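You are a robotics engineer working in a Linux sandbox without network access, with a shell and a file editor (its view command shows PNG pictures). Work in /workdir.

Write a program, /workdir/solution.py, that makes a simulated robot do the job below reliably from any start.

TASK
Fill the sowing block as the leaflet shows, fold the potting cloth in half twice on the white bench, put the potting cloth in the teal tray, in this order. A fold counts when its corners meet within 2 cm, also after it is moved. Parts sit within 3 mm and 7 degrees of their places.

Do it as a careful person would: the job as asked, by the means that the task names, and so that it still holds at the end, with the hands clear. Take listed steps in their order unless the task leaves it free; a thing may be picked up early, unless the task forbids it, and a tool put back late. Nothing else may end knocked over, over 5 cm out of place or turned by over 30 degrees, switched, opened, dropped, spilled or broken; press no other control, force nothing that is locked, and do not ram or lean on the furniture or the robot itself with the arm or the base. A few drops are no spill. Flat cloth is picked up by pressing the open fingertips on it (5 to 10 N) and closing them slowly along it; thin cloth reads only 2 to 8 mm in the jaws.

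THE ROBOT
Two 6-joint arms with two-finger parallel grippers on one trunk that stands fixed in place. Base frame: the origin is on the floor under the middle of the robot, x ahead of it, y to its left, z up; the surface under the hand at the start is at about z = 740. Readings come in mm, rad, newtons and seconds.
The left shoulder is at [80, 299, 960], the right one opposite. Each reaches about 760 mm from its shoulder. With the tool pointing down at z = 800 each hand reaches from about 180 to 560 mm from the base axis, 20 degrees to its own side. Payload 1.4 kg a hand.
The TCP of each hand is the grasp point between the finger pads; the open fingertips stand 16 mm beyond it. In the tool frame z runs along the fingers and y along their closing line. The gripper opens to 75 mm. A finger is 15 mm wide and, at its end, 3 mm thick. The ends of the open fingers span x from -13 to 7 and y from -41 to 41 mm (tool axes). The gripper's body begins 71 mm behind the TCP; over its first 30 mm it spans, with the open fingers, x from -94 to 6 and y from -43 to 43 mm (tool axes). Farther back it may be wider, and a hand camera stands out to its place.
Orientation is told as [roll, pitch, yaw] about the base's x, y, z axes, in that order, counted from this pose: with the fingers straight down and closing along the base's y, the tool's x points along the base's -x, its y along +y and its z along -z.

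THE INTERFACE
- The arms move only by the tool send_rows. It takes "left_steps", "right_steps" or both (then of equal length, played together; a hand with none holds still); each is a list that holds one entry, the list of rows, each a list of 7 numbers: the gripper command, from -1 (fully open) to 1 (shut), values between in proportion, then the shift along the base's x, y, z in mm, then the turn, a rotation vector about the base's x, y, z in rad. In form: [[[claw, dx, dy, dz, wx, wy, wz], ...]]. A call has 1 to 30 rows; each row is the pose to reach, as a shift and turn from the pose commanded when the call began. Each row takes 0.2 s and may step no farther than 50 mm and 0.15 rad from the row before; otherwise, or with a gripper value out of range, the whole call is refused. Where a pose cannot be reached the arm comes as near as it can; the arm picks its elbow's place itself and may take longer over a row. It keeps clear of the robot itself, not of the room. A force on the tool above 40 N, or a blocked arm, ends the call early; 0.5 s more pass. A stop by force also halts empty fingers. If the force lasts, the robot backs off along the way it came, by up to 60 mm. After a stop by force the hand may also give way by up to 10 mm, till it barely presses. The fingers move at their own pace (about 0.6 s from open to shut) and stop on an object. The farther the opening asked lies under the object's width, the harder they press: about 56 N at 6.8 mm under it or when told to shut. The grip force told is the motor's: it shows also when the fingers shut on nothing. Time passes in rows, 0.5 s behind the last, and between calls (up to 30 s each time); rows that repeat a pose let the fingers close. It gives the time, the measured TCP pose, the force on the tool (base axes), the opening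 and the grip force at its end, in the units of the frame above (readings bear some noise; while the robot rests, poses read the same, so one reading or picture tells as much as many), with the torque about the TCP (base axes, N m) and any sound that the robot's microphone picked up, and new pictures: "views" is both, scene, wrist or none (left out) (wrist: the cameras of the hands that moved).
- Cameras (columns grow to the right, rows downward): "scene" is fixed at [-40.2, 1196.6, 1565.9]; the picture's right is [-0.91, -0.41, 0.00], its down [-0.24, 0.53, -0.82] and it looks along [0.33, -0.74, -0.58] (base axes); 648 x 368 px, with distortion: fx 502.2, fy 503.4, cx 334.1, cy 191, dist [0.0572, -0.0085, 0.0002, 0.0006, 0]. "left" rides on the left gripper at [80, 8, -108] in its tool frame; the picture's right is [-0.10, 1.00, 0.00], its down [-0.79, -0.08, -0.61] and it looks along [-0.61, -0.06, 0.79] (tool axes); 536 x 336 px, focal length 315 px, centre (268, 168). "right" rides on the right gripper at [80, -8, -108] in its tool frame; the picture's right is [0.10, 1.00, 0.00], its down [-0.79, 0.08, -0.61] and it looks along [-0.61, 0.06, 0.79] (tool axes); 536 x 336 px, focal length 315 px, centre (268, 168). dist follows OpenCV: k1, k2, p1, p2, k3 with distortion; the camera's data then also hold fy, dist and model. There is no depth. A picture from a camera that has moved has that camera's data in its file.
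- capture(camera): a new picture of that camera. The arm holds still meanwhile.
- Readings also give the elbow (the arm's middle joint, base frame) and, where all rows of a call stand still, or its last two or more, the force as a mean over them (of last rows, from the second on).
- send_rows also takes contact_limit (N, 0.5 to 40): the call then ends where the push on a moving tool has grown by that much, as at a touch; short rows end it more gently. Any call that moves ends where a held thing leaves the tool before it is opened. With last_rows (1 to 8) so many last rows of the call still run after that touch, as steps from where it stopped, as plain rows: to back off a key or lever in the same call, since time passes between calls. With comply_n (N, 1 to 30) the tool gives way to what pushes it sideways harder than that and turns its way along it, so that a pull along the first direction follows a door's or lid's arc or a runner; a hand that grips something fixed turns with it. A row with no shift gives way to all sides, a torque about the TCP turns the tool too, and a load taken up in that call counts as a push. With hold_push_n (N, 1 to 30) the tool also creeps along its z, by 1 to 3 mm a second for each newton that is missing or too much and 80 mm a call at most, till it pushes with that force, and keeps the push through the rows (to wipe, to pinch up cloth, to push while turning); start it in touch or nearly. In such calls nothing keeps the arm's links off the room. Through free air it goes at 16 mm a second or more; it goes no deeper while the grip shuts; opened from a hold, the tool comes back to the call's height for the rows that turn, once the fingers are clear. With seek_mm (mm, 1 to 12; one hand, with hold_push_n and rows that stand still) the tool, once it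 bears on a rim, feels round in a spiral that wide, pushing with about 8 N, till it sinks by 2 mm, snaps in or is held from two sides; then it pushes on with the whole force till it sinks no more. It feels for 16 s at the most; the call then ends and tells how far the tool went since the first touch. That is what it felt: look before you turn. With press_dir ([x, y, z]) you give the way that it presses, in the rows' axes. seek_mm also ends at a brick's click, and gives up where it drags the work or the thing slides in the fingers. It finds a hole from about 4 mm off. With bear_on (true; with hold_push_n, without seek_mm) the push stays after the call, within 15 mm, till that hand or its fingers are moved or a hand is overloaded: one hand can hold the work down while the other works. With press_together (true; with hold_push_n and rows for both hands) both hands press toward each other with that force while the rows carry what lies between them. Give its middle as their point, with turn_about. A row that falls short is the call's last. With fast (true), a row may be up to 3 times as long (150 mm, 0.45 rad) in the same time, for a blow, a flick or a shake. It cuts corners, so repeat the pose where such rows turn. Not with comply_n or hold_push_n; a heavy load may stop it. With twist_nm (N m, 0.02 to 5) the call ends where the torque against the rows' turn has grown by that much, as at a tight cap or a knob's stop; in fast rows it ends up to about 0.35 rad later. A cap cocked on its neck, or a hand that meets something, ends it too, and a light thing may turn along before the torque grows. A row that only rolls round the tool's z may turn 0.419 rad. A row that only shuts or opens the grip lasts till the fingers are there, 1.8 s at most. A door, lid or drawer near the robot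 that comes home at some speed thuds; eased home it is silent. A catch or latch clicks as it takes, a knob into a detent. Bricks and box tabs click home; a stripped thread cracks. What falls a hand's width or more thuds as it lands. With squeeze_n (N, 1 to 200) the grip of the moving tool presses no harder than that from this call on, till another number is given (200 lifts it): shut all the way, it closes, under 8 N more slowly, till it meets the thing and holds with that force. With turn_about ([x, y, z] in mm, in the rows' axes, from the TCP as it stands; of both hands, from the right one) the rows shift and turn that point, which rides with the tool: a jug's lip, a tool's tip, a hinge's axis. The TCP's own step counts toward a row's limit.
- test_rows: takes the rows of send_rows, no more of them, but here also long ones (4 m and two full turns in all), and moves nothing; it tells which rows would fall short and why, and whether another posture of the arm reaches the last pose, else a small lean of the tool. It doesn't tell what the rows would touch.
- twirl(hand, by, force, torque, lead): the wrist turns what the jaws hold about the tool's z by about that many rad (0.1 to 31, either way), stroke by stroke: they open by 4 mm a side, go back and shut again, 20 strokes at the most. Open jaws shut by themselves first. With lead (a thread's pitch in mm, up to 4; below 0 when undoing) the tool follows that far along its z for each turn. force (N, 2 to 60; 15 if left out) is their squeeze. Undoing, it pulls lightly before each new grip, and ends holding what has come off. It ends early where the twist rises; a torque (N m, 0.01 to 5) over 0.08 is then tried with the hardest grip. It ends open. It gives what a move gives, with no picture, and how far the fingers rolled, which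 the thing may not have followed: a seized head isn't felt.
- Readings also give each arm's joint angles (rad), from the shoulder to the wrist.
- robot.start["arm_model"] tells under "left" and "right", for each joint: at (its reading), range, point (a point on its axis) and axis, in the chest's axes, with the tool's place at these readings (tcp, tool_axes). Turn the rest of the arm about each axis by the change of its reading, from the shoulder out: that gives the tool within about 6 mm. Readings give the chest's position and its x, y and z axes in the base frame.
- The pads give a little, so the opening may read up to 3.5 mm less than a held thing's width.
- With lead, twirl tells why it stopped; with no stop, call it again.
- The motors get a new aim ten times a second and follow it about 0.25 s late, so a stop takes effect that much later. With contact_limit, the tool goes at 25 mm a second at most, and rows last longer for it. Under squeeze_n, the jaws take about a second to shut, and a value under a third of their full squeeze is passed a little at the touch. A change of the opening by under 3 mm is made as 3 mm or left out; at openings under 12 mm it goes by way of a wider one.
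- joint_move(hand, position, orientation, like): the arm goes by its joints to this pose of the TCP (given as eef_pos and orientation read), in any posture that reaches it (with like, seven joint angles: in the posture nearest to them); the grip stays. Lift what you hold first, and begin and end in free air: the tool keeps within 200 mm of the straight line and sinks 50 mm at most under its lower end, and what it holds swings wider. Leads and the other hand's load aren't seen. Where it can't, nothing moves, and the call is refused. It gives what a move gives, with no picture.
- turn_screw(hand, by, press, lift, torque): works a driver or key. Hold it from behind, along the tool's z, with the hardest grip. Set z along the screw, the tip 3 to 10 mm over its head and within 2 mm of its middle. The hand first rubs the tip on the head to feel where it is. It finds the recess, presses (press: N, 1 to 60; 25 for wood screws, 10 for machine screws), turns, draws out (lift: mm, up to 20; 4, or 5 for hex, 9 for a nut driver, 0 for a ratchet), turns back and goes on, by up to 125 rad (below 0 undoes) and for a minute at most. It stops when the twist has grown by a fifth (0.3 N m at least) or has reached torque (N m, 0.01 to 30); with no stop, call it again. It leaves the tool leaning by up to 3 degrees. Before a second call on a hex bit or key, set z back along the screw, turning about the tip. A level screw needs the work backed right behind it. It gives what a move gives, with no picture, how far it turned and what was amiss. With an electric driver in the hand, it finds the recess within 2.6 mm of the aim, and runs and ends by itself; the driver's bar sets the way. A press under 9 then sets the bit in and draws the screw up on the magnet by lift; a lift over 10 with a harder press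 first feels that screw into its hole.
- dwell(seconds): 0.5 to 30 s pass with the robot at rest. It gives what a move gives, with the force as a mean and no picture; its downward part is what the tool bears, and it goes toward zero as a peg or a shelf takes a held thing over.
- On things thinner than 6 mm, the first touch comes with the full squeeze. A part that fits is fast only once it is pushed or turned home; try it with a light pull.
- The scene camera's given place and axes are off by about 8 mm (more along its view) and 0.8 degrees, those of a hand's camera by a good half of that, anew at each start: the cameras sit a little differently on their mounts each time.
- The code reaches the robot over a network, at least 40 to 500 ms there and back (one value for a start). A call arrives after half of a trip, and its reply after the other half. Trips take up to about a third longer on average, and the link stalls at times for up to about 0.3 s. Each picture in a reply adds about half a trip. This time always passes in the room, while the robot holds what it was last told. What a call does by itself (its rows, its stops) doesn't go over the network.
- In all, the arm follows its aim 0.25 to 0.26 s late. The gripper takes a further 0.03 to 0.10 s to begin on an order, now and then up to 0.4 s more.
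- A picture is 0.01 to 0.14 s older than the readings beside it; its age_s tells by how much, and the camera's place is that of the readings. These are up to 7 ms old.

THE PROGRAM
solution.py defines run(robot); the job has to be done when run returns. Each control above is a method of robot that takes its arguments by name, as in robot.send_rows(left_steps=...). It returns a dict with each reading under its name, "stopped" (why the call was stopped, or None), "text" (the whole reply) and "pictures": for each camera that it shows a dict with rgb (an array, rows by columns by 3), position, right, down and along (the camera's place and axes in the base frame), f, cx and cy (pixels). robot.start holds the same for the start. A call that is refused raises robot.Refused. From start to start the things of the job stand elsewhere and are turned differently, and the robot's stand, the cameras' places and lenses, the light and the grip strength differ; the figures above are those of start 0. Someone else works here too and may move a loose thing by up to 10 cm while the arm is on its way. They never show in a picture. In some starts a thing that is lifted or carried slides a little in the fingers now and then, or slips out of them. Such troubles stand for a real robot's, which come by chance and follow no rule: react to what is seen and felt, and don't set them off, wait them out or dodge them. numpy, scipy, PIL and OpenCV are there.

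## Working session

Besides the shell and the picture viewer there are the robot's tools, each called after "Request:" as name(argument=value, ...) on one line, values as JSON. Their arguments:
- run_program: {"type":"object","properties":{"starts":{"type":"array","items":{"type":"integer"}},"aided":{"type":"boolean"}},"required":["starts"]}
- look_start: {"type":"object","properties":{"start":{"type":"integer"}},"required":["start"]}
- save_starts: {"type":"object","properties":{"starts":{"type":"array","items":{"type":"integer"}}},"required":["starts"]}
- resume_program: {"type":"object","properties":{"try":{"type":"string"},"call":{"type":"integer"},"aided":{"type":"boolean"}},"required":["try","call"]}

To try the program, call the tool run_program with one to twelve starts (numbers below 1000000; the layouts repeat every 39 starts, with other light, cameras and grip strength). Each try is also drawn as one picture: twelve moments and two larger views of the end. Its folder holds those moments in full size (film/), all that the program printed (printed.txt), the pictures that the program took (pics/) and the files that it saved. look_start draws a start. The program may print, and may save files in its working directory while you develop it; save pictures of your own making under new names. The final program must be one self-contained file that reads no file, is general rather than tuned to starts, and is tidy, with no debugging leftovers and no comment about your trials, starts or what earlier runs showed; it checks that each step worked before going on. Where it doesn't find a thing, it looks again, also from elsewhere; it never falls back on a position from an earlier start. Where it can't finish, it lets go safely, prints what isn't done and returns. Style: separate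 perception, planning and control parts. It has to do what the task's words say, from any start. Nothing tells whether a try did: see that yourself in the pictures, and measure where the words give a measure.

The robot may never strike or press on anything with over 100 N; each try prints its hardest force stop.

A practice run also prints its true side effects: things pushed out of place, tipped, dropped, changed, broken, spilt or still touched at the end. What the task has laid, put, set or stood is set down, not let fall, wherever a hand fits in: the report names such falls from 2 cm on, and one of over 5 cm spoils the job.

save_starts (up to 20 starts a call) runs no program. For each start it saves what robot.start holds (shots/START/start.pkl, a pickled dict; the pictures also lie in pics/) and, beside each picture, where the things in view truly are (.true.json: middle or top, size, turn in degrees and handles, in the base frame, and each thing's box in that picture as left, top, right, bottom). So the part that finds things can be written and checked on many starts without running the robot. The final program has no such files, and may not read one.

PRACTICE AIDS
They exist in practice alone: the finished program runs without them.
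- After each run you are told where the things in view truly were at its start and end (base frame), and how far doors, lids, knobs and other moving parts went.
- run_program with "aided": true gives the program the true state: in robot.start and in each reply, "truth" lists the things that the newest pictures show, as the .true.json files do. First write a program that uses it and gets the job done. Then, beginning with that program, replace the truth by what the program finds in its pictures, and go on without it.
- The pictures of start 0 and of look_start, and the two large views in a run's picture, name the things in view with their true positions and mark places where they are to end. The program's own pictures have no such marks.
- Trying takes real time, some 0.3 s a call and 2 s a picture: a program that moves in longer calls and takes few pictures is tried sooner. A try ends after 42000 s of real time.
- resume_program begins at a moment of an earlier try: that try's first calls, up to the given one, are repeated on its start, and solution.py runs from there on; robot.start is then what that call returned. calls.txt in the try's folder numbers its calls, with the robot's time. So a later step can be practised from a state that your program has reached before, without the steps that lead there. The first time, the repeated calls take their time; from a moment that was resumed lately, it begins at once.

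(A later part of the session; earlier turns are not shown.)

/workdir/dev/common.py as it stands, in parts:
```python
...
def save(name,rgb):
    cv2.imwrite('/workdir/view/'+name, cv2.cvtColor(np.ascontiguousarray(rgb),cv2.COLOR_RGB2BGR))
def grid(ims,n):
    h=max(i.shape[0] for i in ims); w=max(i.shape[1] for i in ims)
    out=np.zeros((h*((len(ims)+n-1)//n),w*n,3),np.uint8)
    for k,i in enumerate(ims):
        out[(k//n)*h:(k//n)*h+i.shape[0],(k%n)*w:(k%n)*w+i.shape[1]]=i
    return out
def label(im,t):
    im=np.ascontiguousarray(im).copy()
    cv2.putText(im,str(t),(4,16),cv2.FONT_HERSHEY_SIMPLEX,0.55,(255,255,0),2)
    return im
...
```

View /workdir/runs/136_start1023/film.png

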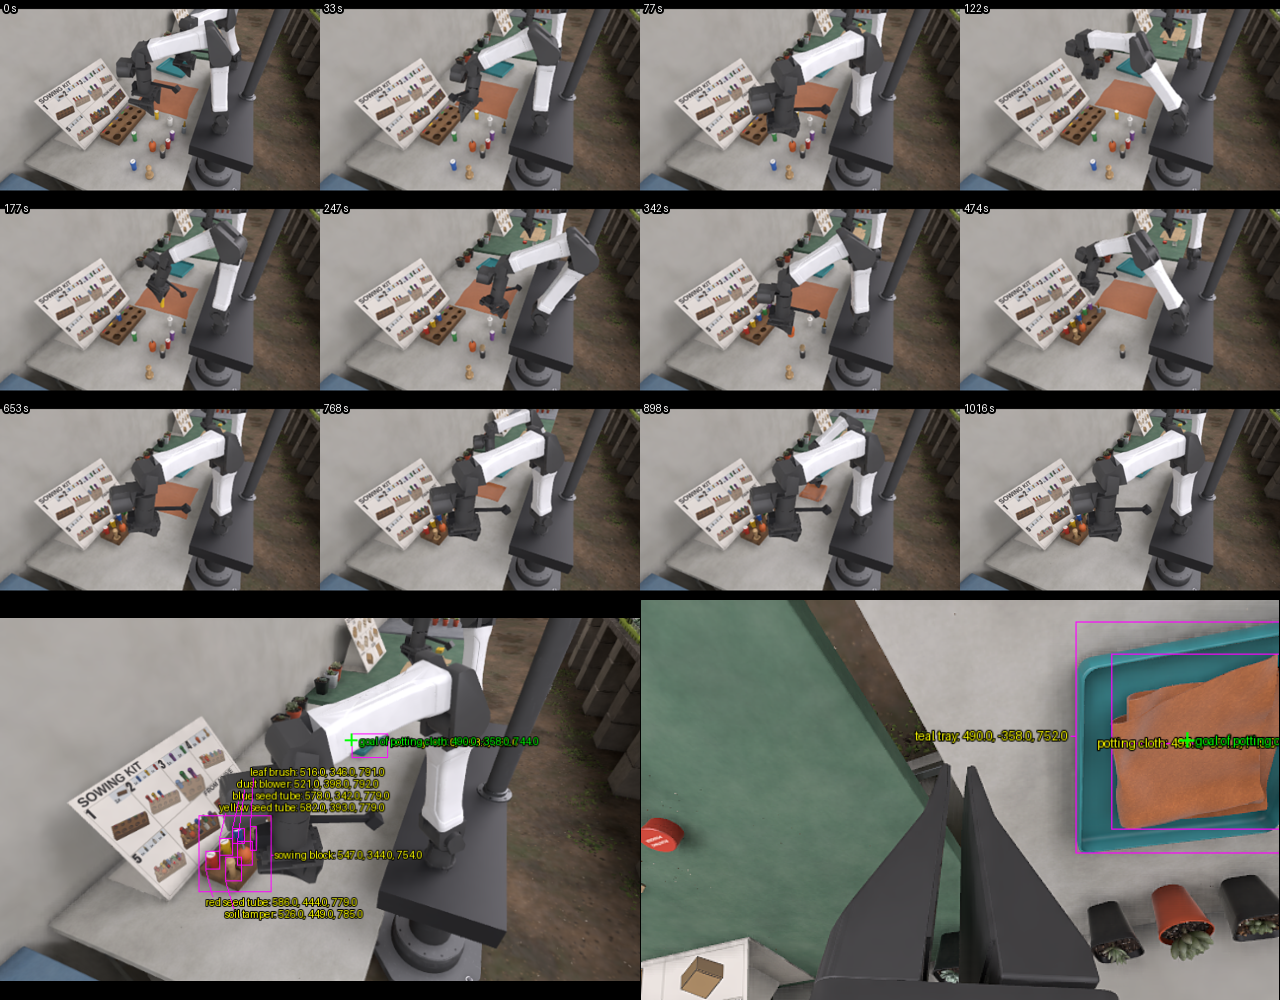

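```bash
cd /workdir && ls runs/136_start1023/pics/*.png | sed 's/.*\///' | tail -45 | tr '\n' ' '; cat dev/u16.py; cat src/46_folds.py | sed -n 186,420p
```

```text
458_right.png 461_right.png 464_right.png 467_right.png 470_right.png 477_left.png 479_right.png 498_right.png 501_right.png 504_right.png 509_right.png 522_right.png 525_right.png 529_right.png 535_left.png 537_right.png 543_left.png 551_left.png 559_left.png 566_left.png 573_left.png 575_right.png 578_left.png 580_right.png 591_right.png 594_right.png 597_right.png 600_right.png 603_right.png 606_right.png 611_right.png 622_right.png 625_right.png 628_right.png 631_right.png 634_right.png 637_right.png 642_right.png 654_right.png 657_right.png 660_right.png 663_right.png 666_right.png 669_right.png 674_right.png """u16.py RUN_N call ... : the last wrist picture(s) at or before calls"""
from common import *; import sys
ims=[]
for a in sys.argv[1:]:
    run,*ns=a.split(':'); L=calls(run.replace('_','_start'))
    for n in map(int,ns):
        for i in range(n,0,-1):
            if L[i][0]=='capture':
                s=L[i][1]['camera']; ims.append(label(cv2.resize(np.ascontiguousarray(L[i][2]['pictures'][s]['rgb']),(536,336)),f'{run} {i}')); break
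save('a.png',grid(ims,3))
    def strip(self):
        """The frame of the folded cloth."""
        return frame_at(self.values, self.values[2]) @ pose_of([Cloth.STRIP.half[0] - 12, 0, 0])


@dataclass
class Pinch:
    """How a hand takes the strip's end. Its inner finger stands still on the cloth while the outer one closes on it.

    outer is where that finger starts, counted from the hem, and drop how much lower it runs; inset is counted from
    the strip's side, and slack is how far the hand then gives way toward the other.
    """

    facing: int
    gap: float
    outer: float
    drop: float
    inset: float
    slack: float
    tilt: float

    @property
    def inner(self):
        return self.outer + self.gap


class Flip:
    """The second fold: both hands take the strip's near end, draw it up and lay it over onto the far end.

    The left hand has the open corner, the right one grips beside the first fold. Their outer fingers start on the
    bench and push the hems ahead of them, so that both layers buckle into the jaws. This takes up a little more of the
    upper layer, which would slip if the strip were dragged at once, so the end is first peeled up. After the laying
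    the outer fingers stroke the pinched end out and press it down.

    The frames of the two ends lie at their open corners, with x away from the robot. The values of a plan are the
    near frame's place and yaw, the x in it where the end hangs, and for both hands the turn, lean and tilt at the
    pinch, in the hang and at the end.
    """

    PINCHES = (Pinch(-1, 46, -6.8, 1.3, 17, 0, 22 * DEG), Pinch(1, 44, -5, 0, 23, 6, 12 * DEG))
    FORCE, BITE, CREEP, OVERSHOOT, ASIDE, OPENING = 15.0, 36.0, 4.0, 9.0, 1.5, 30.0
    ABOVE, NEAR, ON, SHUT, RAISED, RISING, HANGING, OVER, DOWN, LAID, OPENED, STROKED, PRESSED, CLEAR = range(14)

    def __init__(self, site, rigs, strip):
        self.site, self.rigs, self.far = site, rigs, None
        border = apply(np.linalg.inv(strip.frame), strip.points)
        self.near = strip.frame @ pose_of([border[4, 0], border[5, 1], 0], about(2, -90 * DEG))
        self.to_strip = np.linalg.inv(self.near) @ strip.frame
        sides = -self.PINCHES[0].inset, border[10, 0] - border[4, 0] + self.PINCHES[1].inset
        self.stations = [self.stations_of(*hand) for hand in zip(self.PINCHES, border[5, 1] - border[[5, 9], 1], sides)]

    def stations_of(self, pinch, hem, y):
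        """Rows of frame (near, hang, far), the inner fingertip's x, y and z in it, gap, stage and share of the stage's lean."""
        x, gap, inside, length = hem + pinch.inner, pinch.gap, y + pinch.slack, Cloth.STRIP.half[1]
        crease, radius, stroked = self.OVERSHOOT - length, length - 12 - x, self.OPENING + self.OVERSHOOT - 11 - hem
        return np.array([
            [0, x, y - 25 * pinch.facing, 110, gap, 0, 1], [0, x, y, 45, gap, 0, 1], [0, x, y, 2, gap, 0, 1], [0, x + self.CREEP, y, 2, 0, 0, 1],
            [0, x + 16, inside, 18, 0, 0.1, 1], [0, x + 48, inside, 60, 0, 0.3, 1], [1, 0, inside, 170 - x, 0, 1, 1],
            [2, crease + 0.25 * radius, inside, 0.97 * radius, 0, 1.35, 1], [2, crease + 0.8 * radius, inside, 0.58 * radius, 0, 1.7, 1],
            [2, self.OVERSHOOT - x, inside, 8, 0, 2, 1], [2, self.OVERSHOOT - x + 10, inside, 12, self.OPENING, 2, 0.2],
            *([2, stroked, inside, z, self.OPENING, 2, 0.2] for z in (12, 6, 90))])

    def ends(self, values):
        """The near frame and the far one. Till it is seen, the far end is expected where the hanging strip drags it."""
        near = frame_at(values, values[..., 2])
        return near, near @ pose_of((values[..., 3:4] + 221) * [1, 0, 0]) if self.far is None else np.broadcast_to(self.far, near.shape)

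    def tools(self, values, hand, stations=None):
        pinch, stations = self.PINCHES[hand], self.stations[hand] if stations is None else stations
        (near, far), (which, _, _, _, gap, stage, share) = self.ends(values), stations.T
        hang = near[..., None, :, :] @ pose_of((values[..., 3:4] * which)[..., None] * [1, 0, 0])
        frames = np.where(which[:, None, None] < 2, hang, (far @ pose_of([0, self.ASIDE, 0]))[..., None, :, :])
        weights = np.maximum(1 - np.abs(stage[:, None] - np.arange(3)), 0)
        turn, lean, tilt = np.moveaxis(weights @ values[..., 4 + 9 * hand:13 + 9 * hand].reshape(values.shape[:-1] + (3, 3)), -1, 0)
        lean = lean * share + weights[:, 0] * np.arctan(pinch.drop / np.maximum(gap, 12))
        return finger_tools(frames @ pose_of(stations[:, 1:4], about(2, turn)), -gap / 2, lean, tilt, pinch.facing)

    def shift_bite(self, shift):
        """Let the left hand take hold so much farther from the hem."""
        self.stations[0][:self.HANGING, 1] += shift

    def closing(self, hand, gaps):
        """The planned tool poses on the cloth at these gaps."""
        start, end = self.stations[hand][[self.ON, self.SHUT]]
        return self.tools(self.values, hand, end + np.outer(np.asarray(gaps) / self.PINCHES[hand].gap, start - end))

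    def strains(self, values):
        tools = [self.tools(values, hand) for hand in (0, 1)]
        parts, joints = zip(*(self.site.strains(rig, course, self.OPENING) for rig, course in zip(self.rigs, tools)))
        arms = room_between(*(arm_balls(rig.kinematics, way) for rig, way in zip(self.rigs, joints)))
        balls = Hand.balls(20)[:-1]
        hands = room_between(*((apply(course[:, 1:], balls[:, :3]), balls[:, 3]) for course in tools))
        crease = apply(self.ends(values)[1], grid_of([-2 * Cloth.PACKET.half[0]], [0, -2 * Cloth.PACKET.half[1]], [0]))
        return stacked([*parts, (12 - arms) / 4, (14 - hands) / 2, (self.site.edge + 12 - crease[..., 0]) / 8])

    def solve(self, liked, leeway, free, strains):
        """Finds the free values nearest to the liked ones that the arms can carry out; gives their worst strain."""
        def filled(chosen):
            values = np.tile(liked, (len(chosen), 1))
            values[:, free] = chosen
            return values

        def rate(chosen):
            values = filled(chosen)
            return strains(values), np.c_[(values - liked) / leeway, (values[:, [12, 21]] - values[:, [6, 15]]) / (5 * DEG)]

        chosen, strain = best_values(rate, [liked[free]], leeway[free])
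        self.values = filled(chosen[None])[0]
        return strain

    def preferences(self, place):
        """The liked values with the near frame at a place, their leeway, and which of them may vary anywhere."""
        angles = [[0, lean * DEG, pinch.tilt] for pinch in self.PINCHES for lean in (0, -5, -30)]
        leeway = np.r_[25, 60, 10 * DEG, 25, np.tile([3, 3, 6, 10, 15, 6, 6, 6, 6], 2) * DEG]
        return np.r_[place, -45, np.ravel(angles)], leeway, np.setdiff1d(np.arange(3, 22), [5, 14])

    def plan(self):
        """For the strip as it lies."""
        return self.solve(*self.preferences(place_of(self.near)), self.strains)

    def plan_end(self, far):
        """Anew from the hang on, for a far end that has been seen."""
        self.far = far
        return self.solve(self.values, self.preferences(np.zeros(3))[1], np.r_[10:13, 19:22], self.strains)

    def best_place(self):
        """The strip's place and yaw where the flip works best."""
        def strains(values):
            border = apply(self.ends(values)[0] @ self.to_strip, border_of(-Cloth.STRIP.half, Cloth.STRIP.half, 9))
            return stacked([self.strains(values), (15 - self.site.room(border)) / 12, (self.site.edge + 40 - border[..., 0]) / 10])

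        liked, leeway, free = self.preferences([360, -20, 0])
        self.solve(liked, leeway, np.r_[:3, free], strains)
        return place_of(self.ends(self.values)[0] @ self.to_strip)

    @property
    def packet(self):
        """The frame of the folded cloth."""
        return self.ends(self.values)[1] @ pose_of([*-Cloth.PACKET.half, 0])


class Slide:
    """One hand presses its open fingertips on the cloth and takes it along an arc over the bench.

    The spot is chosen so that a plain pull there gives the wanted turn, since a twist makes the layers slip, the
    more so the harder a packet is pressed. The fingertips stay on all layers and off the springy folds, and a strip
    must not buckle under the bench's friction.
    The values of a plan are the cloth's place and yaw at the end, its place at the start, the spot and the hand's
    yaw in the cloth's frame, and the hand's tilt at the start and at the end.
    """

    FOLLOWED = 0.85

    def __init__(self, site, rig, cloth):
        self.site, self.rig, self.place, self.half = site, rig, place_of(cloth.frame), cloth.outline.half
        folded = np.array([cloth.outline is not Cloth.OPEN, cloth.outline is Cloth.PACKET])
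        self.low, self.high = 30 + 15 * folded - self.half, self.half - 30
        self.frail, self.force = cloth.outline is Cloth.STRIP, 1.0 if cloth.outline is Cloth.PACKET else 6.0
        self.corners = border_of(-self.half, self.half, 2)
        self.cramped = np.maximum(self.crowding(cloth.frame), 0)
        self.patches = grid_of(np.arange(-5, 6, 2) / 6, np.arange(-11, 12, 2) / 12) * self.half @ [1, 1j]

    def frames(self, values, shares):
        turn = wrap(values[..., 2:3] - self.place[2])
        chord = ((values[..., :2] - values[..., 3:5]) @ [1, 1j])[..., None]
        part = chord * np.exp(0.5j * turn * (shares - 1)) * shares * np.sinc(shares * turn / 2 / np.pi) / np.sinc(turn / 2 / np.pi)
        return frame_at(values[..., None, 3:5] + np.stack([part.real, part.imag], -1), self.place[2] + turn * shares)

    def tools(self, values, shares):
        hands = self.frames(values, shares) @ pose_of(values[..., None, 5:8] * [1, 1, 0], about(2, values[..., 7:8]))
        tilt = values[..., 8:9] + (values[..., 9:] - values[..., 8:9]) * shares
        return Hand.on_tips(hands[..., :3, 3], hands[..., :3, :3] @ about(1, np.pi - tilt))

    def crowding(self, frames):
        """How much too near the cloth's corners are to the things around it, theirs to the cloth, and the cloth to the bench's edge."""
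        corners, others = apply(frames, self.corners), apply(np.linalg.inv(frames), self.site.corners)[..., :2]
        rooms = np.concatenate([self.site.room(corners), box_distance(others, self.half)], -1)
        return np.concatenate([(6 - rooms) / 6, (self.site.edge - corners[..., 0]) / 25], -1)

    def sweep(self, values):
        """The worst crowding in each part of the way. The cloth turns a little less than the hand."""
        shares, spot = np.linspace(0, 1, 36), values[:, None, 5:8] * [1, 1, 0]
        lag = about(2, (self.FOLLOWED - 1) / 2 * wrap(values[:, 2:3] - self.place[2]) * shares)
        return self.crowding(self.frames(values, shares) @ pose_of(spot, lag) @ pose_of(-spot)).reshape(len(values), 6, 6, -1).max(2)

    def friction(self, values):
        """Each patch's share of the friction on the cloth, as a complex number in the cloth's frame."""
        turn = wrap(values[:, 2:3] - self.place[2])
        way = (values[:, :2] - values[:, 3:5]) @ [[1], [1j]] * np.exp(-1j * (self.place[2] + turn / 2)) / np.sinc(turn / 2 / np.pi)
        slips = way + 1j * turn * self.patches
        return -slips / np.hypot(np.abs(slips), 10) / len(self.patches)

    def load(self, values):
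        """The pull and the twist that the fingertips must give."""
        friction, levers = self.friction(values), self.patches - values[:, 5:7] @ [[1], [1j]]
        return -friction.sum(1), -(levers.conj() * friction).imag.sum(1)

    def buckling(self, values):
        """How much too hard a strip is twisted, and pushed together on its open and its folded side, in cuts each way from the spot."""
        friction, levers = self.friction(values)[:, None], self.patches - 1j * (values[:, 6:7] + [0, 50, 0, -50])[..., None]
        beyond = np.clip(6 * levers.imag / self.half[1] + 0.5, 0, 1) - [[0], [0], [1], [1]]
        push, bend = -2.5 * (beyond * friction.imag).sum(2), 3 / self.half[0] * (beyond * (levers.conj() * friction).imag).sum(2)
        return np.c_[((push - bend).max(1) - 0.6) / 0.25, ((push + bend).max(1) - 1.7) / 0.25, (np.abs(self.load(values)[1]) - 44) / 7]

    def strains(self, values, worst_buckling=np.inf):
        shares = np.linspace(0, 1, 6)
        tools = self.tools(values, shares)
        arm = self.site.strains(self.rig, np.concatenate([tools, shifted(tools[:, [0, -1]], 110 * UP)], 1), Hand.OPEN)[0]
        tips = values[:, None, 5:7] + about(2, values[:, 7])[:, None, :2, 1] * [[39], [-39]]
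        return stacked([arm, (self.low - tips) / 4, (tips - self.high) / 4, self.frail * np.minimum(self.buckling(values), worst_buckling),
                        self.sweep(values) - self.cramped])

    def dislikes(self, values):
        """The twist, how far the fingertips are from the cloth's leading side, and how far a strip must first go fold ahead."""
        (pull, twist), before = self.load(values), (self.place[:2] - values[:, 3:5]) @ about(2, self.place[2])[:2, 0]
        behind = 0.8 * self.half.min() * np.abs(pull) - (values[:, 5:7] @ [1, -1j] * pull).real
        return np.c_[twist / 25, behind / 70, self.frail * np.maximum(before - 20, 0) / 12]

    def plan(self, goal, leeway, start_leeway):
        """The plan that comes nearest to the goal's place and yaw; gives its cost and its worst strain."""
        def rate(values):
            return self.strains(values), np.c_[(values[:, :5] - liked) / leeway, self.dislikes(values), values[:, 8:] / (35 * DEG)]

        liked, leeway = np.r_[goal, self.place[:2]], np.r_[leeway, start_leeway, start_leeway]
        facing = heading((goal[:2] + self.place[:2]) / 2 - self.rig.kinematics.base[:2]) - self.place[2] - wrap(goal[2] - self.place[2]) / 2
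        seeds = [np.r_[liked, 0, y, facing + swing, 0.2, 0.2] for y in self.half[1] * np.array([-0.4, 0.4]) for swing in (0, -0.8, 0.8)]
        self.values = best_values(rate, seeds, np.r_[leeway, 30, 30, 0.3, 0.2, 0.2])[0]
        return sum((part**2).sum() for part in rate(self.values[None])), self.strains(self.values[None], 2.4).max()


def best_slide(site, rigs, cloth, goal, leeway):
    """The better arm's next slide toward the goal, and its worst strain.

    Where the way is tight, the cloth is only taken roughly there, or first to a place from which that can be done.
    """
```

```bash
cd /workdir/dev && cat > pv.py <<'EOF'
"""pv.py RUN_N pic ... : the program's own pictures in a grid"""
from common import *; import sys,glob
run=sys.argv[1].replace('_','_start'); ims=[]
for n in sys.argv[2:]:
    f=glob.glob(f'/workdir/runs/{run}/pics/{int(n):03d}_*.png')[0]
    ims.append(label(cv2.resize(cv2.imread(f)[...,::-1].copy(),(536,336)),n))
save('a.png',grid(ims,3))
EOF
python3 pv.py 136_1023 573 580 591 594 603 611 622 625 642 654 657 674; sed -n 420,520p ../src/46_folds.py; tail -75 ../runs/136_start1023/calls.txt | awk '{printf "%s:%s:%s ", $1,$2,substr($4,1,4)}'
```

```text
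    """
    def best(aim, leeway, start_leeway=0.1):
        slides = [Slide(site, rig, cloth) for rig in rigs]
        ratings = [slide.plan(aim, leeway, start_leeway) for slide in slides]
        return slides[ratings.index(min(ratings))], min(ratings)[1]

    rough = [40, 60, leeway[2]]
    for slack in (leeway, rough):
        slide, strain = best(goal, slack)
        if strain < 1.3:
            return slide, strain
    later, easier = best(goal, rough, 50)
    if easier < strain - 0.4 and np.linalg.norm(later.values[3:5] - later.place[:2]) > 12:
        return min((slide, strain), best(np.r_[later.values[3:5], later.place[2]], leeway), key=lambda pair: pair[1])
    return slide, strain


class Haul:
    """A hand grips the packet across its last fold, raises that edge and trails the rest over the tray's rim.

    The upper finger comes down on the front of the round fold, since behind its crest it would roll up the top layer.
    A fold that slopes like a ramp escapes this grip, so with each miss that finger starts farther back.
    The values of a plan are the packet's place and yaw at the start, how far aside and how turned it ends in the
    tray, and the hand's tilt along the fold and its lean toward the trailing cloth, each at the grip and at the end.
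    """

    GAP, OPENING, LEAN, THINNEST = 42.0, 22.0, 40 * DEG, 1.0
    ABOVE, NEAR, ON, SHUT, RAISED, OVER, ACROSS, DOWN, LAID = range(9)
    # Frame (the fold at the start, the packet at the end), the lower fingertip's x and z in it, gap and share of the second angles.
    STATIONS = np.array([[0, -45, 110, GAP, 0], [0, -40, 35, GAP, 0], [0, -26.5, -1, GAP, 0], [0, 11, -1, 0, 0], [0, -9, 65, 0, 0.1],
                         [1, 76, 65, 0, 0.5], [1, -30, 65, 0, 0.9], [1, -68, 30, 0, 1], [1, -72, 12, 0, 1]])

    def __init__(self, site, rig, packet, misses=0):
        self.site, self.rig, self.start = site, rig, place_of(packet.frame)
        self.fold = pose_of([apply(np.linalg.inv(packet.frame), packet.points[12])[0], 0, 0])
        self.stations = self.STATIONS.copy()
        self.stations[[self.ON, self.SHUT], 1] += np.minimum(misses * np.array([7, 2.5]), [28, 5])
        self.stations[self.SHUT, 2] -= 2 * min(misses, 1)
        self.middle = frame_at(site.tray[:2, 3], (heading(site.tray[:3, 0]) - np.pi / 4) % (np.pi / 2) + np.pi / 4)

    def ends(self, values):
        """The packet's frames at the start and in the tray."""
        return frame_at(values, values[..., 2]), self.middle @ pose_of(values[..., 3:4] * [0, 1, 0], about(2, values[..., 4]))

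    def tools(self, values):
        (start, end), (which, x, z, gap, share) = self.ends(values), self.stations.T
        frames = np.where(which[:, None, None] < 1, (start @ self.fold)[..., None, :, :], end[..., None, :, :])
        tilt, lean = (values[..., k:k + 1] + (values[..., k + 1:k + 2] - values[..., k:k + 1]) * share for k in (5, 7))
        return finger_tools(frames @ pose_of(np.c_[x, 0 * x, z]), gap / 2, lean, tilt, -1)

    def bends(self, values):
        """How far the packet turns on its way to the tray, how far that way runs across it, and its length."""
        start, end = self.ends(values)
        turn, way = wrap(values[:, 2] - heading(end[:, :3, 0])), (start @ self.fold)[:, :3, 3] - apply(end, [self.STATIONS[self.OVER, 1], 0, 0])
        return turn, wrap(heading(way) - values[:, 2] + turn / 2), np.linalg.norm(way, axis=1)

    def strains(self, values):
        tools, (turn, across, length) = self.tools(values), self.bends(values)
        carrying = np.concatenate([tools[:, self.SHUT:], leaving(tools[:, -1])], 1)
        corners = apply(np.linalg.inv(self.site.tray) @ self.ends(values)[1], border_of(-Cloth.PACKET.half, Cloth.PACKET.half, 2))
        return stacked([self.site.strains(self.rig, tools[:, :self.SHUT], self.GAP)[0],
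                        self.site.strains(self.rig, carrying, self.OPENING)[0], (np.abs(corners[..., :2]) - Tray.INNER + 8) / 3,
                        (np.abs(turn) - 22 * DEG) / (8 * DEG), (np.abs(across) - 16 * DEG) / (8 * DEG), (length - 170) / 40])

    def solve(self, free, more):
        """Finds the free values nearest to the liked ones, heeding more strains; gives the worst strain."""
        def rate(chosen):
            values = np.tile(liked, (len(chosen), 1))
            values[:, free] = chosen
            bends = np.transpose(self.bends(values)) - [0, 0, 90]
            dislikes = np.c_[(values - liked) / leeway, (values[:, 6] - values[:, 5]) / (15 * DEG), bends / [15 * DEG, 8 * DEG, 25]]
            return stacked([self.strains(values), *more(values)]), dislikes

        liked, leeway = np.r_[self.start, 0, 0, 0, 0, self.LEAN, 28 * DEG], np.r_[150, 500, 5, 6, np.array([6, 25, 25, 3, 10]) * DEG]
        seed = np.r_[place_of(self.middle @ pose_of([255, 0, 0])), liked[3:]]
        self.values = liked.copy()
        seeds = seed, seed + leeway * [0, 0, 0, 0, 0, 1, 1, 0, -1]
        self.values[free], strain = best_values(rate, [seed[free] for seed in seeds], np.r_[30, 30, 0.2, leeway[3:]][free])
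        return strain

    def plan(self):
        """For the packet as it lies."""
        return self.solve(np.arange(3, 9), lambda values: [])

    def best_place(self):
        """The packet's place and yaw where the haul works best."""
        def more(values):
            border = apply(self.ends(values)[0], border_of(-Cloth.PACKET.half, Cloth.PACKET.half))
            return (30 - self.site.room(border)) / 12, (self.site.edge + 25 - border[..., 0]) / 10

        self.solve(np.arange(9), more)
        return self.values[:3]
555:887.6:capt 556:894.9:send 557:896.5:send 558:897.5:dwel 559:897.7:capt 560:899.4:send 561:900.4:send 562:902.4:send 563:908.5:send 564:910.1:send 565:911.7:send 566:913.9:send 567:915.4:send 568:916.5:dwel 569:917.6:dwel 570:917.7:capt 571:923.8:send 572:924.9:dwel 573:925.0:capt 574:926.9:send 575:928.0:dwel 576:928.1:capt 577:930.8:send 578:931.9:dwel 579:932.0:capt 580:935.9:send 581:937.0:dwel 582:937.1:capt 583:940.4:send 584:941.4:dwel 585:941.5:capt 586:946.4:send 587:948.0:send 588:949.1:dwel 589:949.1:capt 590:950.9:send 591:951.9:send 592:952.9:send 593:956.2:send 594:957.2:send 595:959.0:send 596:964.6:send 597:965.8:send 598:968.6:send 599:970.5:send 600:971.6:dwel 601:971.7:capt 602:975.0:send 603:976.1:dwel 604:976.2:capt 605:982.4:send 606:983.4:dwel 607:983.5:capt 608:985.0:send 609:986.1:dwel 610:986.2:capt 611:989.5:send 612:990.6:dwel 613:990.7:capt 614:994.6:send 615:995.7:dwel 616:995.8:capt 617:999.9:send 618:1001.5:send 619:1002.5:dwel 620:1002.6:capt 621:1004.3:send 622:1005.3:send 623:1006.3:send 624:1007.3:send 625:1009.3:send 626:1010.9:send 627:1012.9:send 628:1013.7:send 629:1016.3:send 
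```

View /workdir/view/a.png

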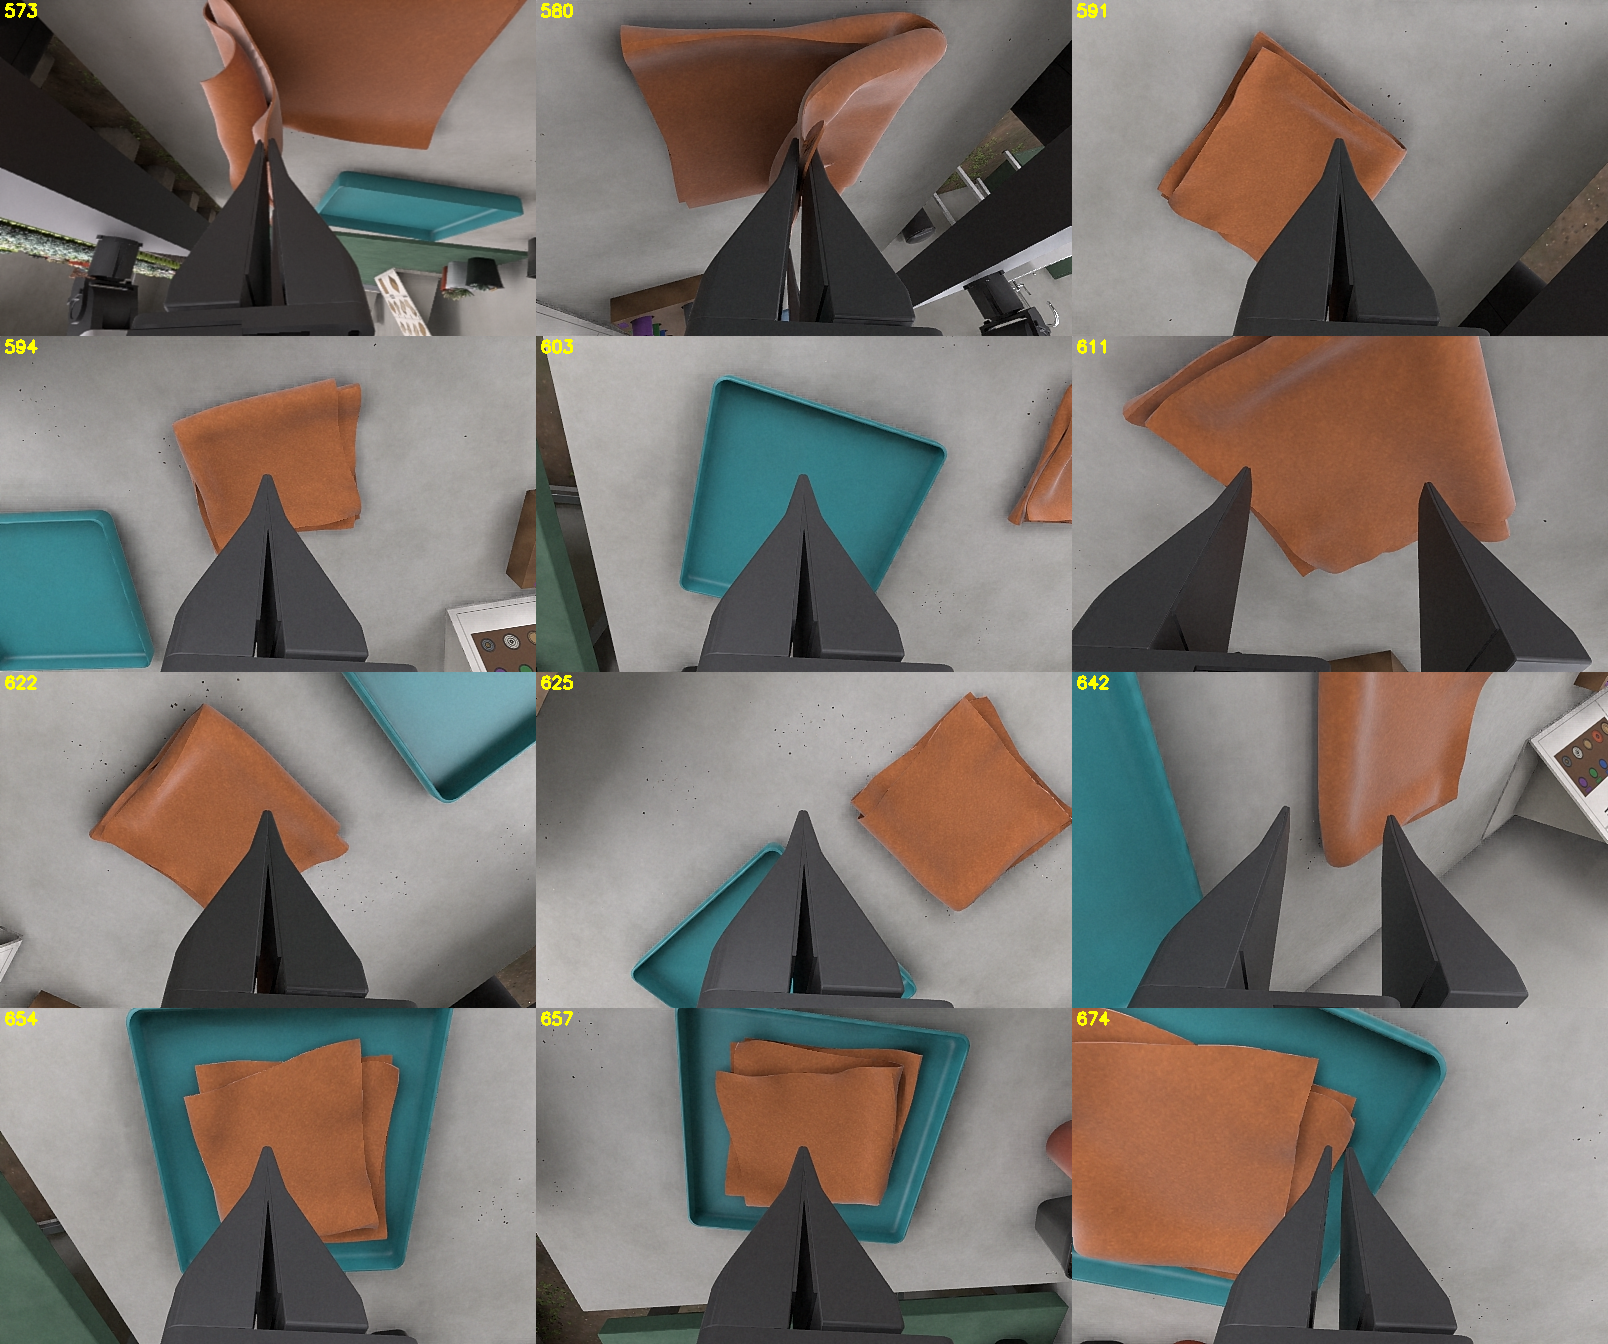

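```bash
cd /workdir/dev && python3 pv.py 136_1023 498 501 509 522 525 529 535 537 543 566 575 578; cat ../src/76_watch.py
```

```text
class Watch:
    """Keeps track of the cloth, the tray and the bench's front edge with the right camera."""

    AREA = grid_of(np.arange(190, 760, 30), np.arange(-620, 200, 30), [BENCH])

    def __init__(self, workplace):
        self.workplace, self.body, self.arm = workplace, workplace.body, workplace.right
        self.edge, self.tray = TRUNK_HALF[0], None

    @property
    def site(self):
        return Site(self.edge, self.workplace.block, self.tray.frame @ pose_of((BENCH - Cloth.TOP) * UP))

    def chart(self, views, height=Cloth.TOP + 1):
        block = apply(self.workplace.block, Block.hull())
        return Chart([(view, self.workplace.usable(view) * view.free_of([block, *view.other])) for view in views], height)

    def look_over(self, points, count, taken=()):
        workplace, arm = self.workplace, self.arm
        workplace.park(workplace.left)
        postures = workplace.lookouts[arm].covering(points, 0.0, count, [view.joints for view in taken], steep=1.0)
        return [workplace.look_from(arm, joints) for joints in shortest_tour(arm.joints, postures)]

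    def search(self, name, find, points, views, needed):
        """Look till enough of an outline is seen: around where it was last, or else all over the bench."""
        for _ in range(4):
            views += self.look_over(points, 3, views)
            trace = find(views)
            say('  search',name,trace and (place_of(trace.frame)/[1,1,DEG],trace.seen,round(trace.misfit,1)))  # DEV
            if trace is not None and trace.seen >= needed:
                return trace
            points = self.AREA if trace is None else trace.points
        if trace is None or trace.seen < 0.5:
            raise Failure(f"the {name} was not found")
        return trace

    def find_tray(self, views=()):
        def find(views):
            chart = self.chart(views, Tray.RIM)
            return chart.find(chart.teal, Tray.OUTER, self.edge)

        self.tray = self.search("teal tray", find, self.AREA if self.tray is None else self.tray.points, list(views), 0.7)

    def find_cloth(self, *guesses):
        """The cloth, which is expected as one of these pairs of an outline and a frame."""
        def find(views):
            chart = self.chart(views)
            traces = [chart.find(chart.cloth, outline, self.edge, None if outline is Cloth.OPEN else heading(frame[:3, 0]))
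                      for outline, frame in guesses]
            return min(filter(None, traces), key=lambda trace: trace.misfit, default=None)

        outline, frame = guesses[0]
        cloth = self.search("potting cloth", find, apply(frame, outline.points * 1.15), [], 0.85)
        if cloth.misfit > 8:
            raise Failure("the cloth lies crumpled")
        return cloth

    def survey(self):
        """Find the edge and the tray; gives the open cloth."""
        views = self.look_over(self.AREA, 4)
        views += self.look_over(self.AREA[(self.AREA[:, 0] < 380) & (self.AREA[:, 1] > -400)], 2, views)
        self.edge = self.chart(views).front_edge()
        self.find_tray(views)
        chart = self.chart(views)
        cloth = chart.find(chart.cloth, Cloth.OPEN, self.edge)
        return self.find_cloth((Cloth.OPEN, frame_at([450, 0], 0) if cloth is None else cloth.frame))

    def touches_tray(self, cloth):
        return self.site.room(apply(cloth.frame, cloth.outline.points), ("tray",)).min() < 3

    def in_tray(self, cloth):
        self.find_tray()
        return (np.abs(apply(np.linalg.inv(self.tray.frame), cloth.points)[:, :2]) < Tray.INNER + 12).all()

    def bite(self, arm, corner):
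        """How far from the hem a hand's inner fingertip presses, near the frame at the strip's open corner; not a number if unseen."""
        chart = self.chart([self.body.look(arm)])
        tips = apply(np.linalg.inv(corner) @ arm.pose, grid_of([0], [-arm.gap / 2, arm.gap / 2], [Hand.TIP]))
        return tips[:, 0].max() + chart.borders(chart.cloth, apply(corner, [[0, -35, 0]]), -corner[None, :3, 0], 18)[0]

    def far_end(self, frame):
        """The frame at the open corner of the strip's far end, which is expected near this one, seen past the holding hands."""
        chart = self.chart([self.body.look(arm) for arm in self.body.arms])
        end = chart.fit(chart.cloth, Cloth.END, frame @ pose_of([*-Cloth.END.half, 0]))
        say('  far end',np.round(end.offsets))  # DEV
        if np.isnan(end.offsets[:10].reshape(2, 5)).sum(1).max() > 3:
            return frame
        hem, side = np.nan_to_num(end.offsets[[[3, 4], [5, 6]]]).mean(1)
        return end.frame @ pose_of([*Cloth.END.half + [hem, side], 0])

    def unmoved(self, arms, cloth):
        """Whether the hovering hands' cameras show the cloth where it was traced. Raised folds hide what is behind them."""
        normals, height = cloth.outline.normals @ cloth.frame[:3, :3].T, cloth.outline.height
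        verdicts = []
        for view in map(self.body.look, arms):
            chart, rays = self.chart([view]), cloth.points - view.camera[:3, 3]
            hidden = np.maximum((rays * normals).sum(1, keepdims=True), 0) * height / -rays[:, 2:]
            inside, outside = cloth.points - (9 + height / 3) * normals, cloth.points + (12 + hidden) * normals
            wrong = np.r_[chart.at(chart.bare, inside) > 0.5, chart.at(chart.cloth, outside) > 0.8]
            verdicts.extend(wrong[chart.at(chart.seen, np.r_[inside, outside]) > 0.99])
        say('  unmoved',sum(verdicts),len(verdicts))  # DEV
        return sum(verdicts) < max(3, 0.15 * len(verdicts))
```

View /workdir/view/a.png

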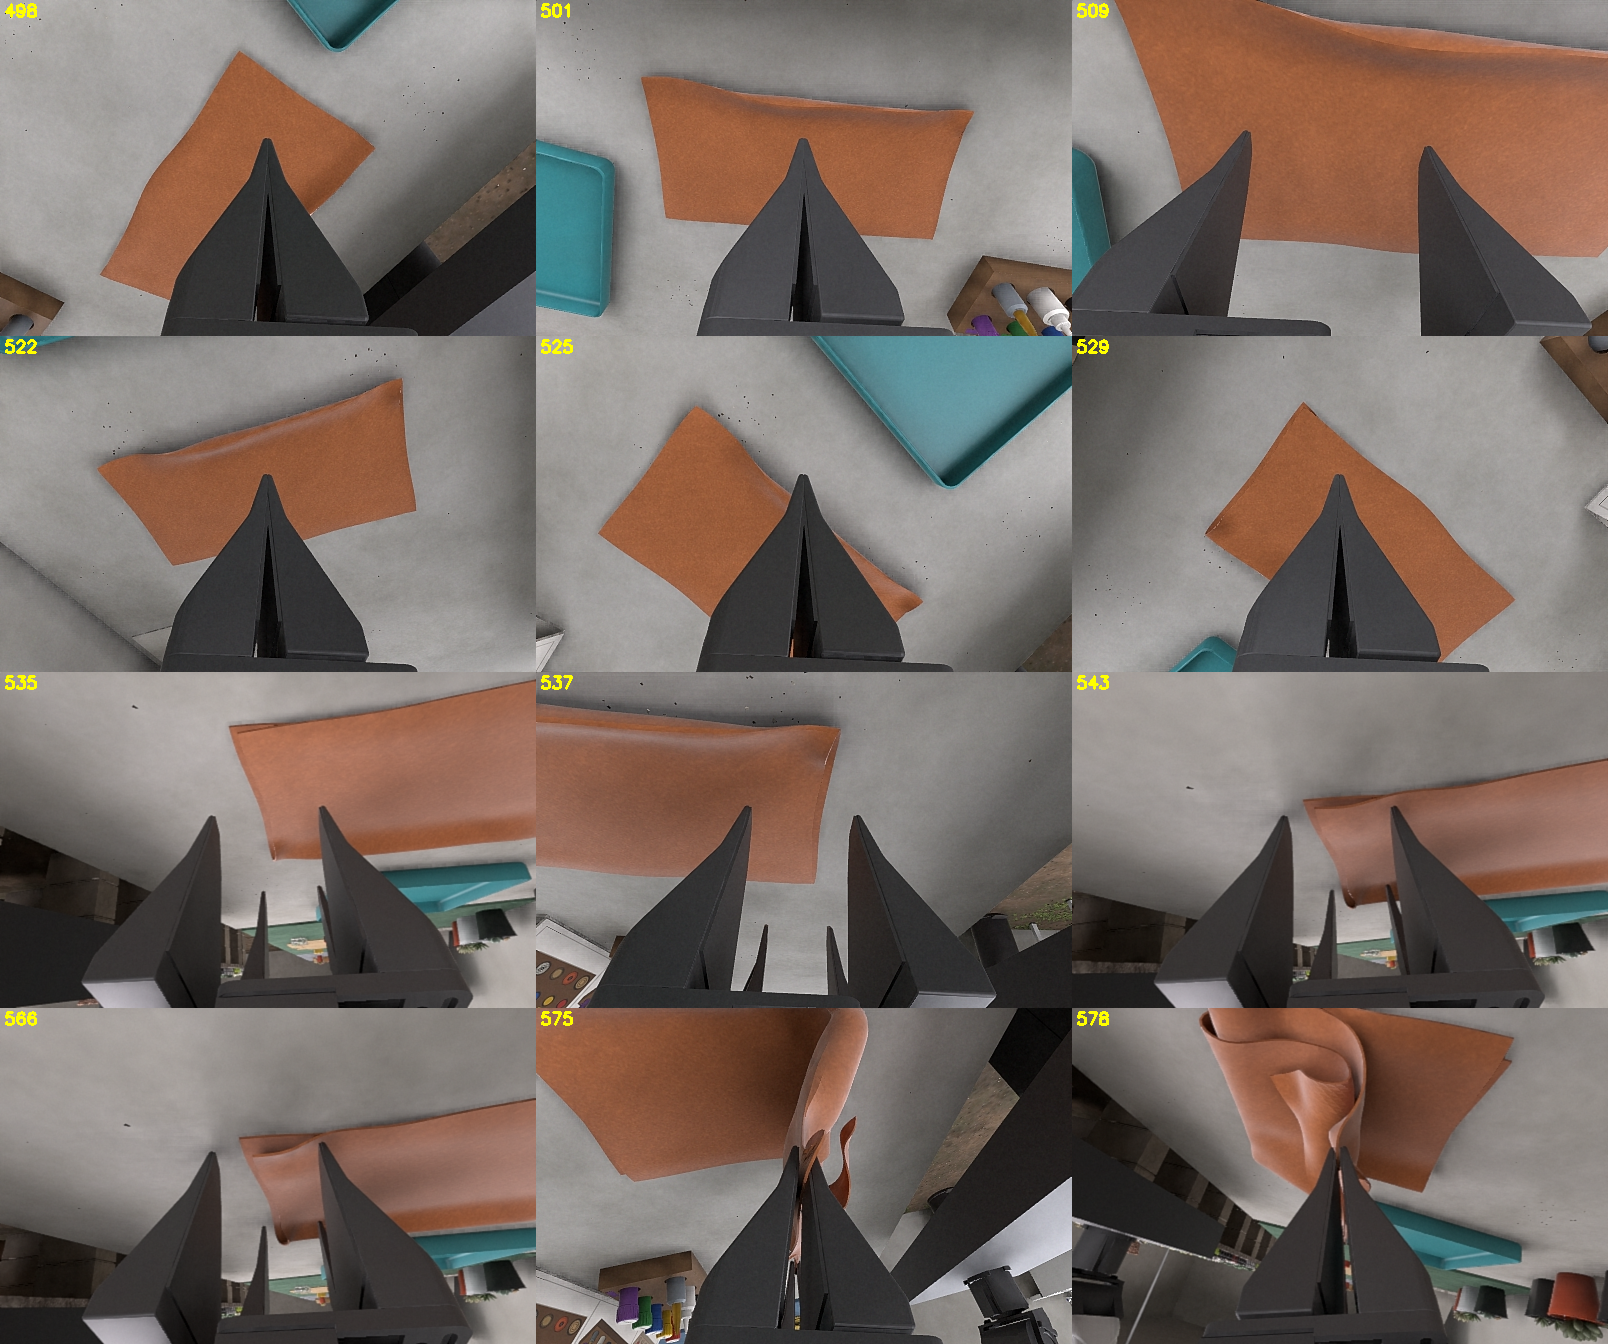

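```bash
cd /workdir/dev && cat > pz.py <<'EOF'
"""pz.py RUN_N pic ... : zoomed"""
from common import *; import sys,glob
run=sys.argv[1].replace('_','_start'); ims=[]
for n in sys.argv[2:]:
    f=glob.glob(f'/workdir/runs/{run}/pics/{int(n):03d}_*.png')[0]
    ims.append(label(cv2.resize(cv2.imread(f)[90:250,190:400,::-1].copy(),None,fx=3,fy=3,interpolation=cv2.INTER_CUBIC),n))
save('a.png',grid(ims,2))
EOF
python3 pz.py 136_1023 543 551 559 566; cat ../src/64_press.py; cat v5.py
```

```text
class Press:
    """Fingertips that bear on cloth with a set force, from tool poses on it."""

    NARROW, SQUEEZE = 18.0, 7.0

    def __init__(self, body, tools, force):
        self.body, self.force = body, force
        self.joints = {arm: arm.rig.joints_for(tool) for arm, tool in tools.items()}
        self.bear(force, rest=2)

    @classmethod
    def onto(cls, body, tools, force):
        """Come straight down to the tool poses first."""
        above = {arm: shifted(tool, 10 * UP) for arm, tool in tools.items()}
        body.follow_all({arm: [tool] for arm, tool in above.items()}, 10, rest=1)
        for arm, tool in above.items():
            body.settle(arm, tool, Hand.TIP * UP, 1.0, 4)
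        body.follow_all({arm: [tool] for arm, tool in tools.items()}, 6, touching=True)
        return cls(body, tools, force)

    def bear(self, force, gaps=None, rest=0):
        ways = {arm: np.linspace(arm.wanted, joints + arm.bearing(joints, force), 6)[1:] for arm, joints in self.joints.items()}
        self.body.play(ways, gaps, rest, touching=True)

    def drag(self, arm, tools):
        way = arm.rig.joints_for(tools)
        done = self.body.play({arm: way + arm.bearing(way, self.force)}, rest=2, touching=True)
        self.joints[arm] = way[-1] if done else arm.joints
        return done

    def slide(self, arm, tools):
        """Take the cloth along through closely spaced tool poses, and on by what the friction has held the soft arm back."""
        if self.drag(arm, tools):
            short = (apply(tools[-1], Hand.TIP * UP) - apply(arm.pose, Hand.TIP * UP)) * [1, 1, 0]
            say('  short',short)  # DEV
            self.drag(arm, shifted(tools[-1], np.outer([0.3, 0.6, 0.9], np.clip(short, -20, 20))))

    def close(self, courses, gaps):
        """Bring the fingers slowly to new gaps; courses give each arm's tool poses for a list of gaps.

        The cloth shifts in the fingers as it buckles, which may end a call; then they go on.
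        """
        for _ in range(4):
            count = max(1, int(max(abs(arm.opening - gap) for arm, gap in gaps.items()) / 4))
            ways = {arm: arm.rig.joints_for(courses[arm](np.linspace(arm.opening, gap, count + 1)[1:])) for arm, gap in gaps.items()}
            done = self.body.play({arm: way + arm.bearing(way, self.force) for arm, way in ways.items()}, gaps, 3, True, squeeze_n=200)
            self.joints.update({arm: arm.rig.joints_for(courses[arm]([gap if done else arm.gap]))[0] for arm, gap in gaps.items()})
            if done:
                break
            self.bear(self.force, {arm: arm.gap for arm in gaps}, rest=1)

    def pinch_up(self):
        """Push up a ridge between the fingers, stop pressing and shut them gently.

        Cloth that is still pinned under a fingertip would jump out of the shutting jaws and throw up a wrinkle.
        """
        standing = {arm: lambda gaps, tool=arm.rig.tool(joints): np.tile(tool, (len(gaps), 1, 1)) for arm, joints in self.joints.items()}
        self.close(standing, dict.fromkeys(self.joints, self.NARROW))
        self.ease()
        for _ in range(3):
            if self.body.play({arm: arm.wanted[None] for arm in self.joints}, dict.fromkeys(self.joints, 0.0), 3, True, squeeze_n=self.SQUEEZE):
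                break
        say('  pinch',[a.gap for a in self.joints])  # DEV

    def pinch(self, courses):
        """Shut the fingers on the cloth's hems and stop pressing."""
        self.close(courses, dict.fromkeys(courses, 0.0))
        say('  pinch',[a.gap for a in courses])  # DEV
        self.ease()

    def ease(self):
        """Stop pressing, and stay over the spot where friction has held the fingertips."""
        for arm, joints in self.joints.items():
            tool = arm.rig.tool(joints)
            self.joints[arm] = arm.rig.joints_for(shifted(tool, (apply(arm.pose, Hand.TIP * UP) - apply(tool, Hand.TIP * UP)) * [1, 1, 0]))
        self.bear(0.0)
import sys,re,glob,numpy as np
R=[]
for f in sorted(glob.glob('/workdir/runs/1[0-4]?_start*/log.txt')):
  t=open(f).read(); run=int(f[14:17])
  a=re.search(r'bite (\S+)\n.*SHOT press \d+ (.*) top',t); b=re.search(r'SHOT pinched \d+ (.*) top \d+ g (\S+) (\S+)',t); c=re.search(r'RESULT P fold (\d+) .*\| (.*)',t); fl=re.findall(r'flip \S+ \[(.*)\]',t)
  if a and b and c:
    A,B,C=[np.array([p.split(',') for p in x.split()],float) for x in (a[2],b[1],c[2])]; d=(B[2]-B[1])-(A[2]-A[1]); v=[int(x) for x in fl[-1].split(',')]
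    R.append((round(float(a[1])+{132:33,133:35.5,134:34.5,135:34.5}.get(run,36.6 if run<136 else float(sys.argv[1])),1),f[23:-8],'n%d'%t.count(' bite '),'z%d'%A[3,2],'slip%d'%np.hypot(*d[:2]),'t%d,%d,%d'%tuple(v[10:13]),'c0 %d,%d'%tuple(C[0]-C[1]),'c3 %d,%d'%tuple(C[3]-C[1]),c[1]))
R.sort()
for a,b in zip(R[:len(R)//2+1],R[len(R)//2+1:]+[(),()]): print('%-62s|'%' '.join(map(str,a)),*b)
```

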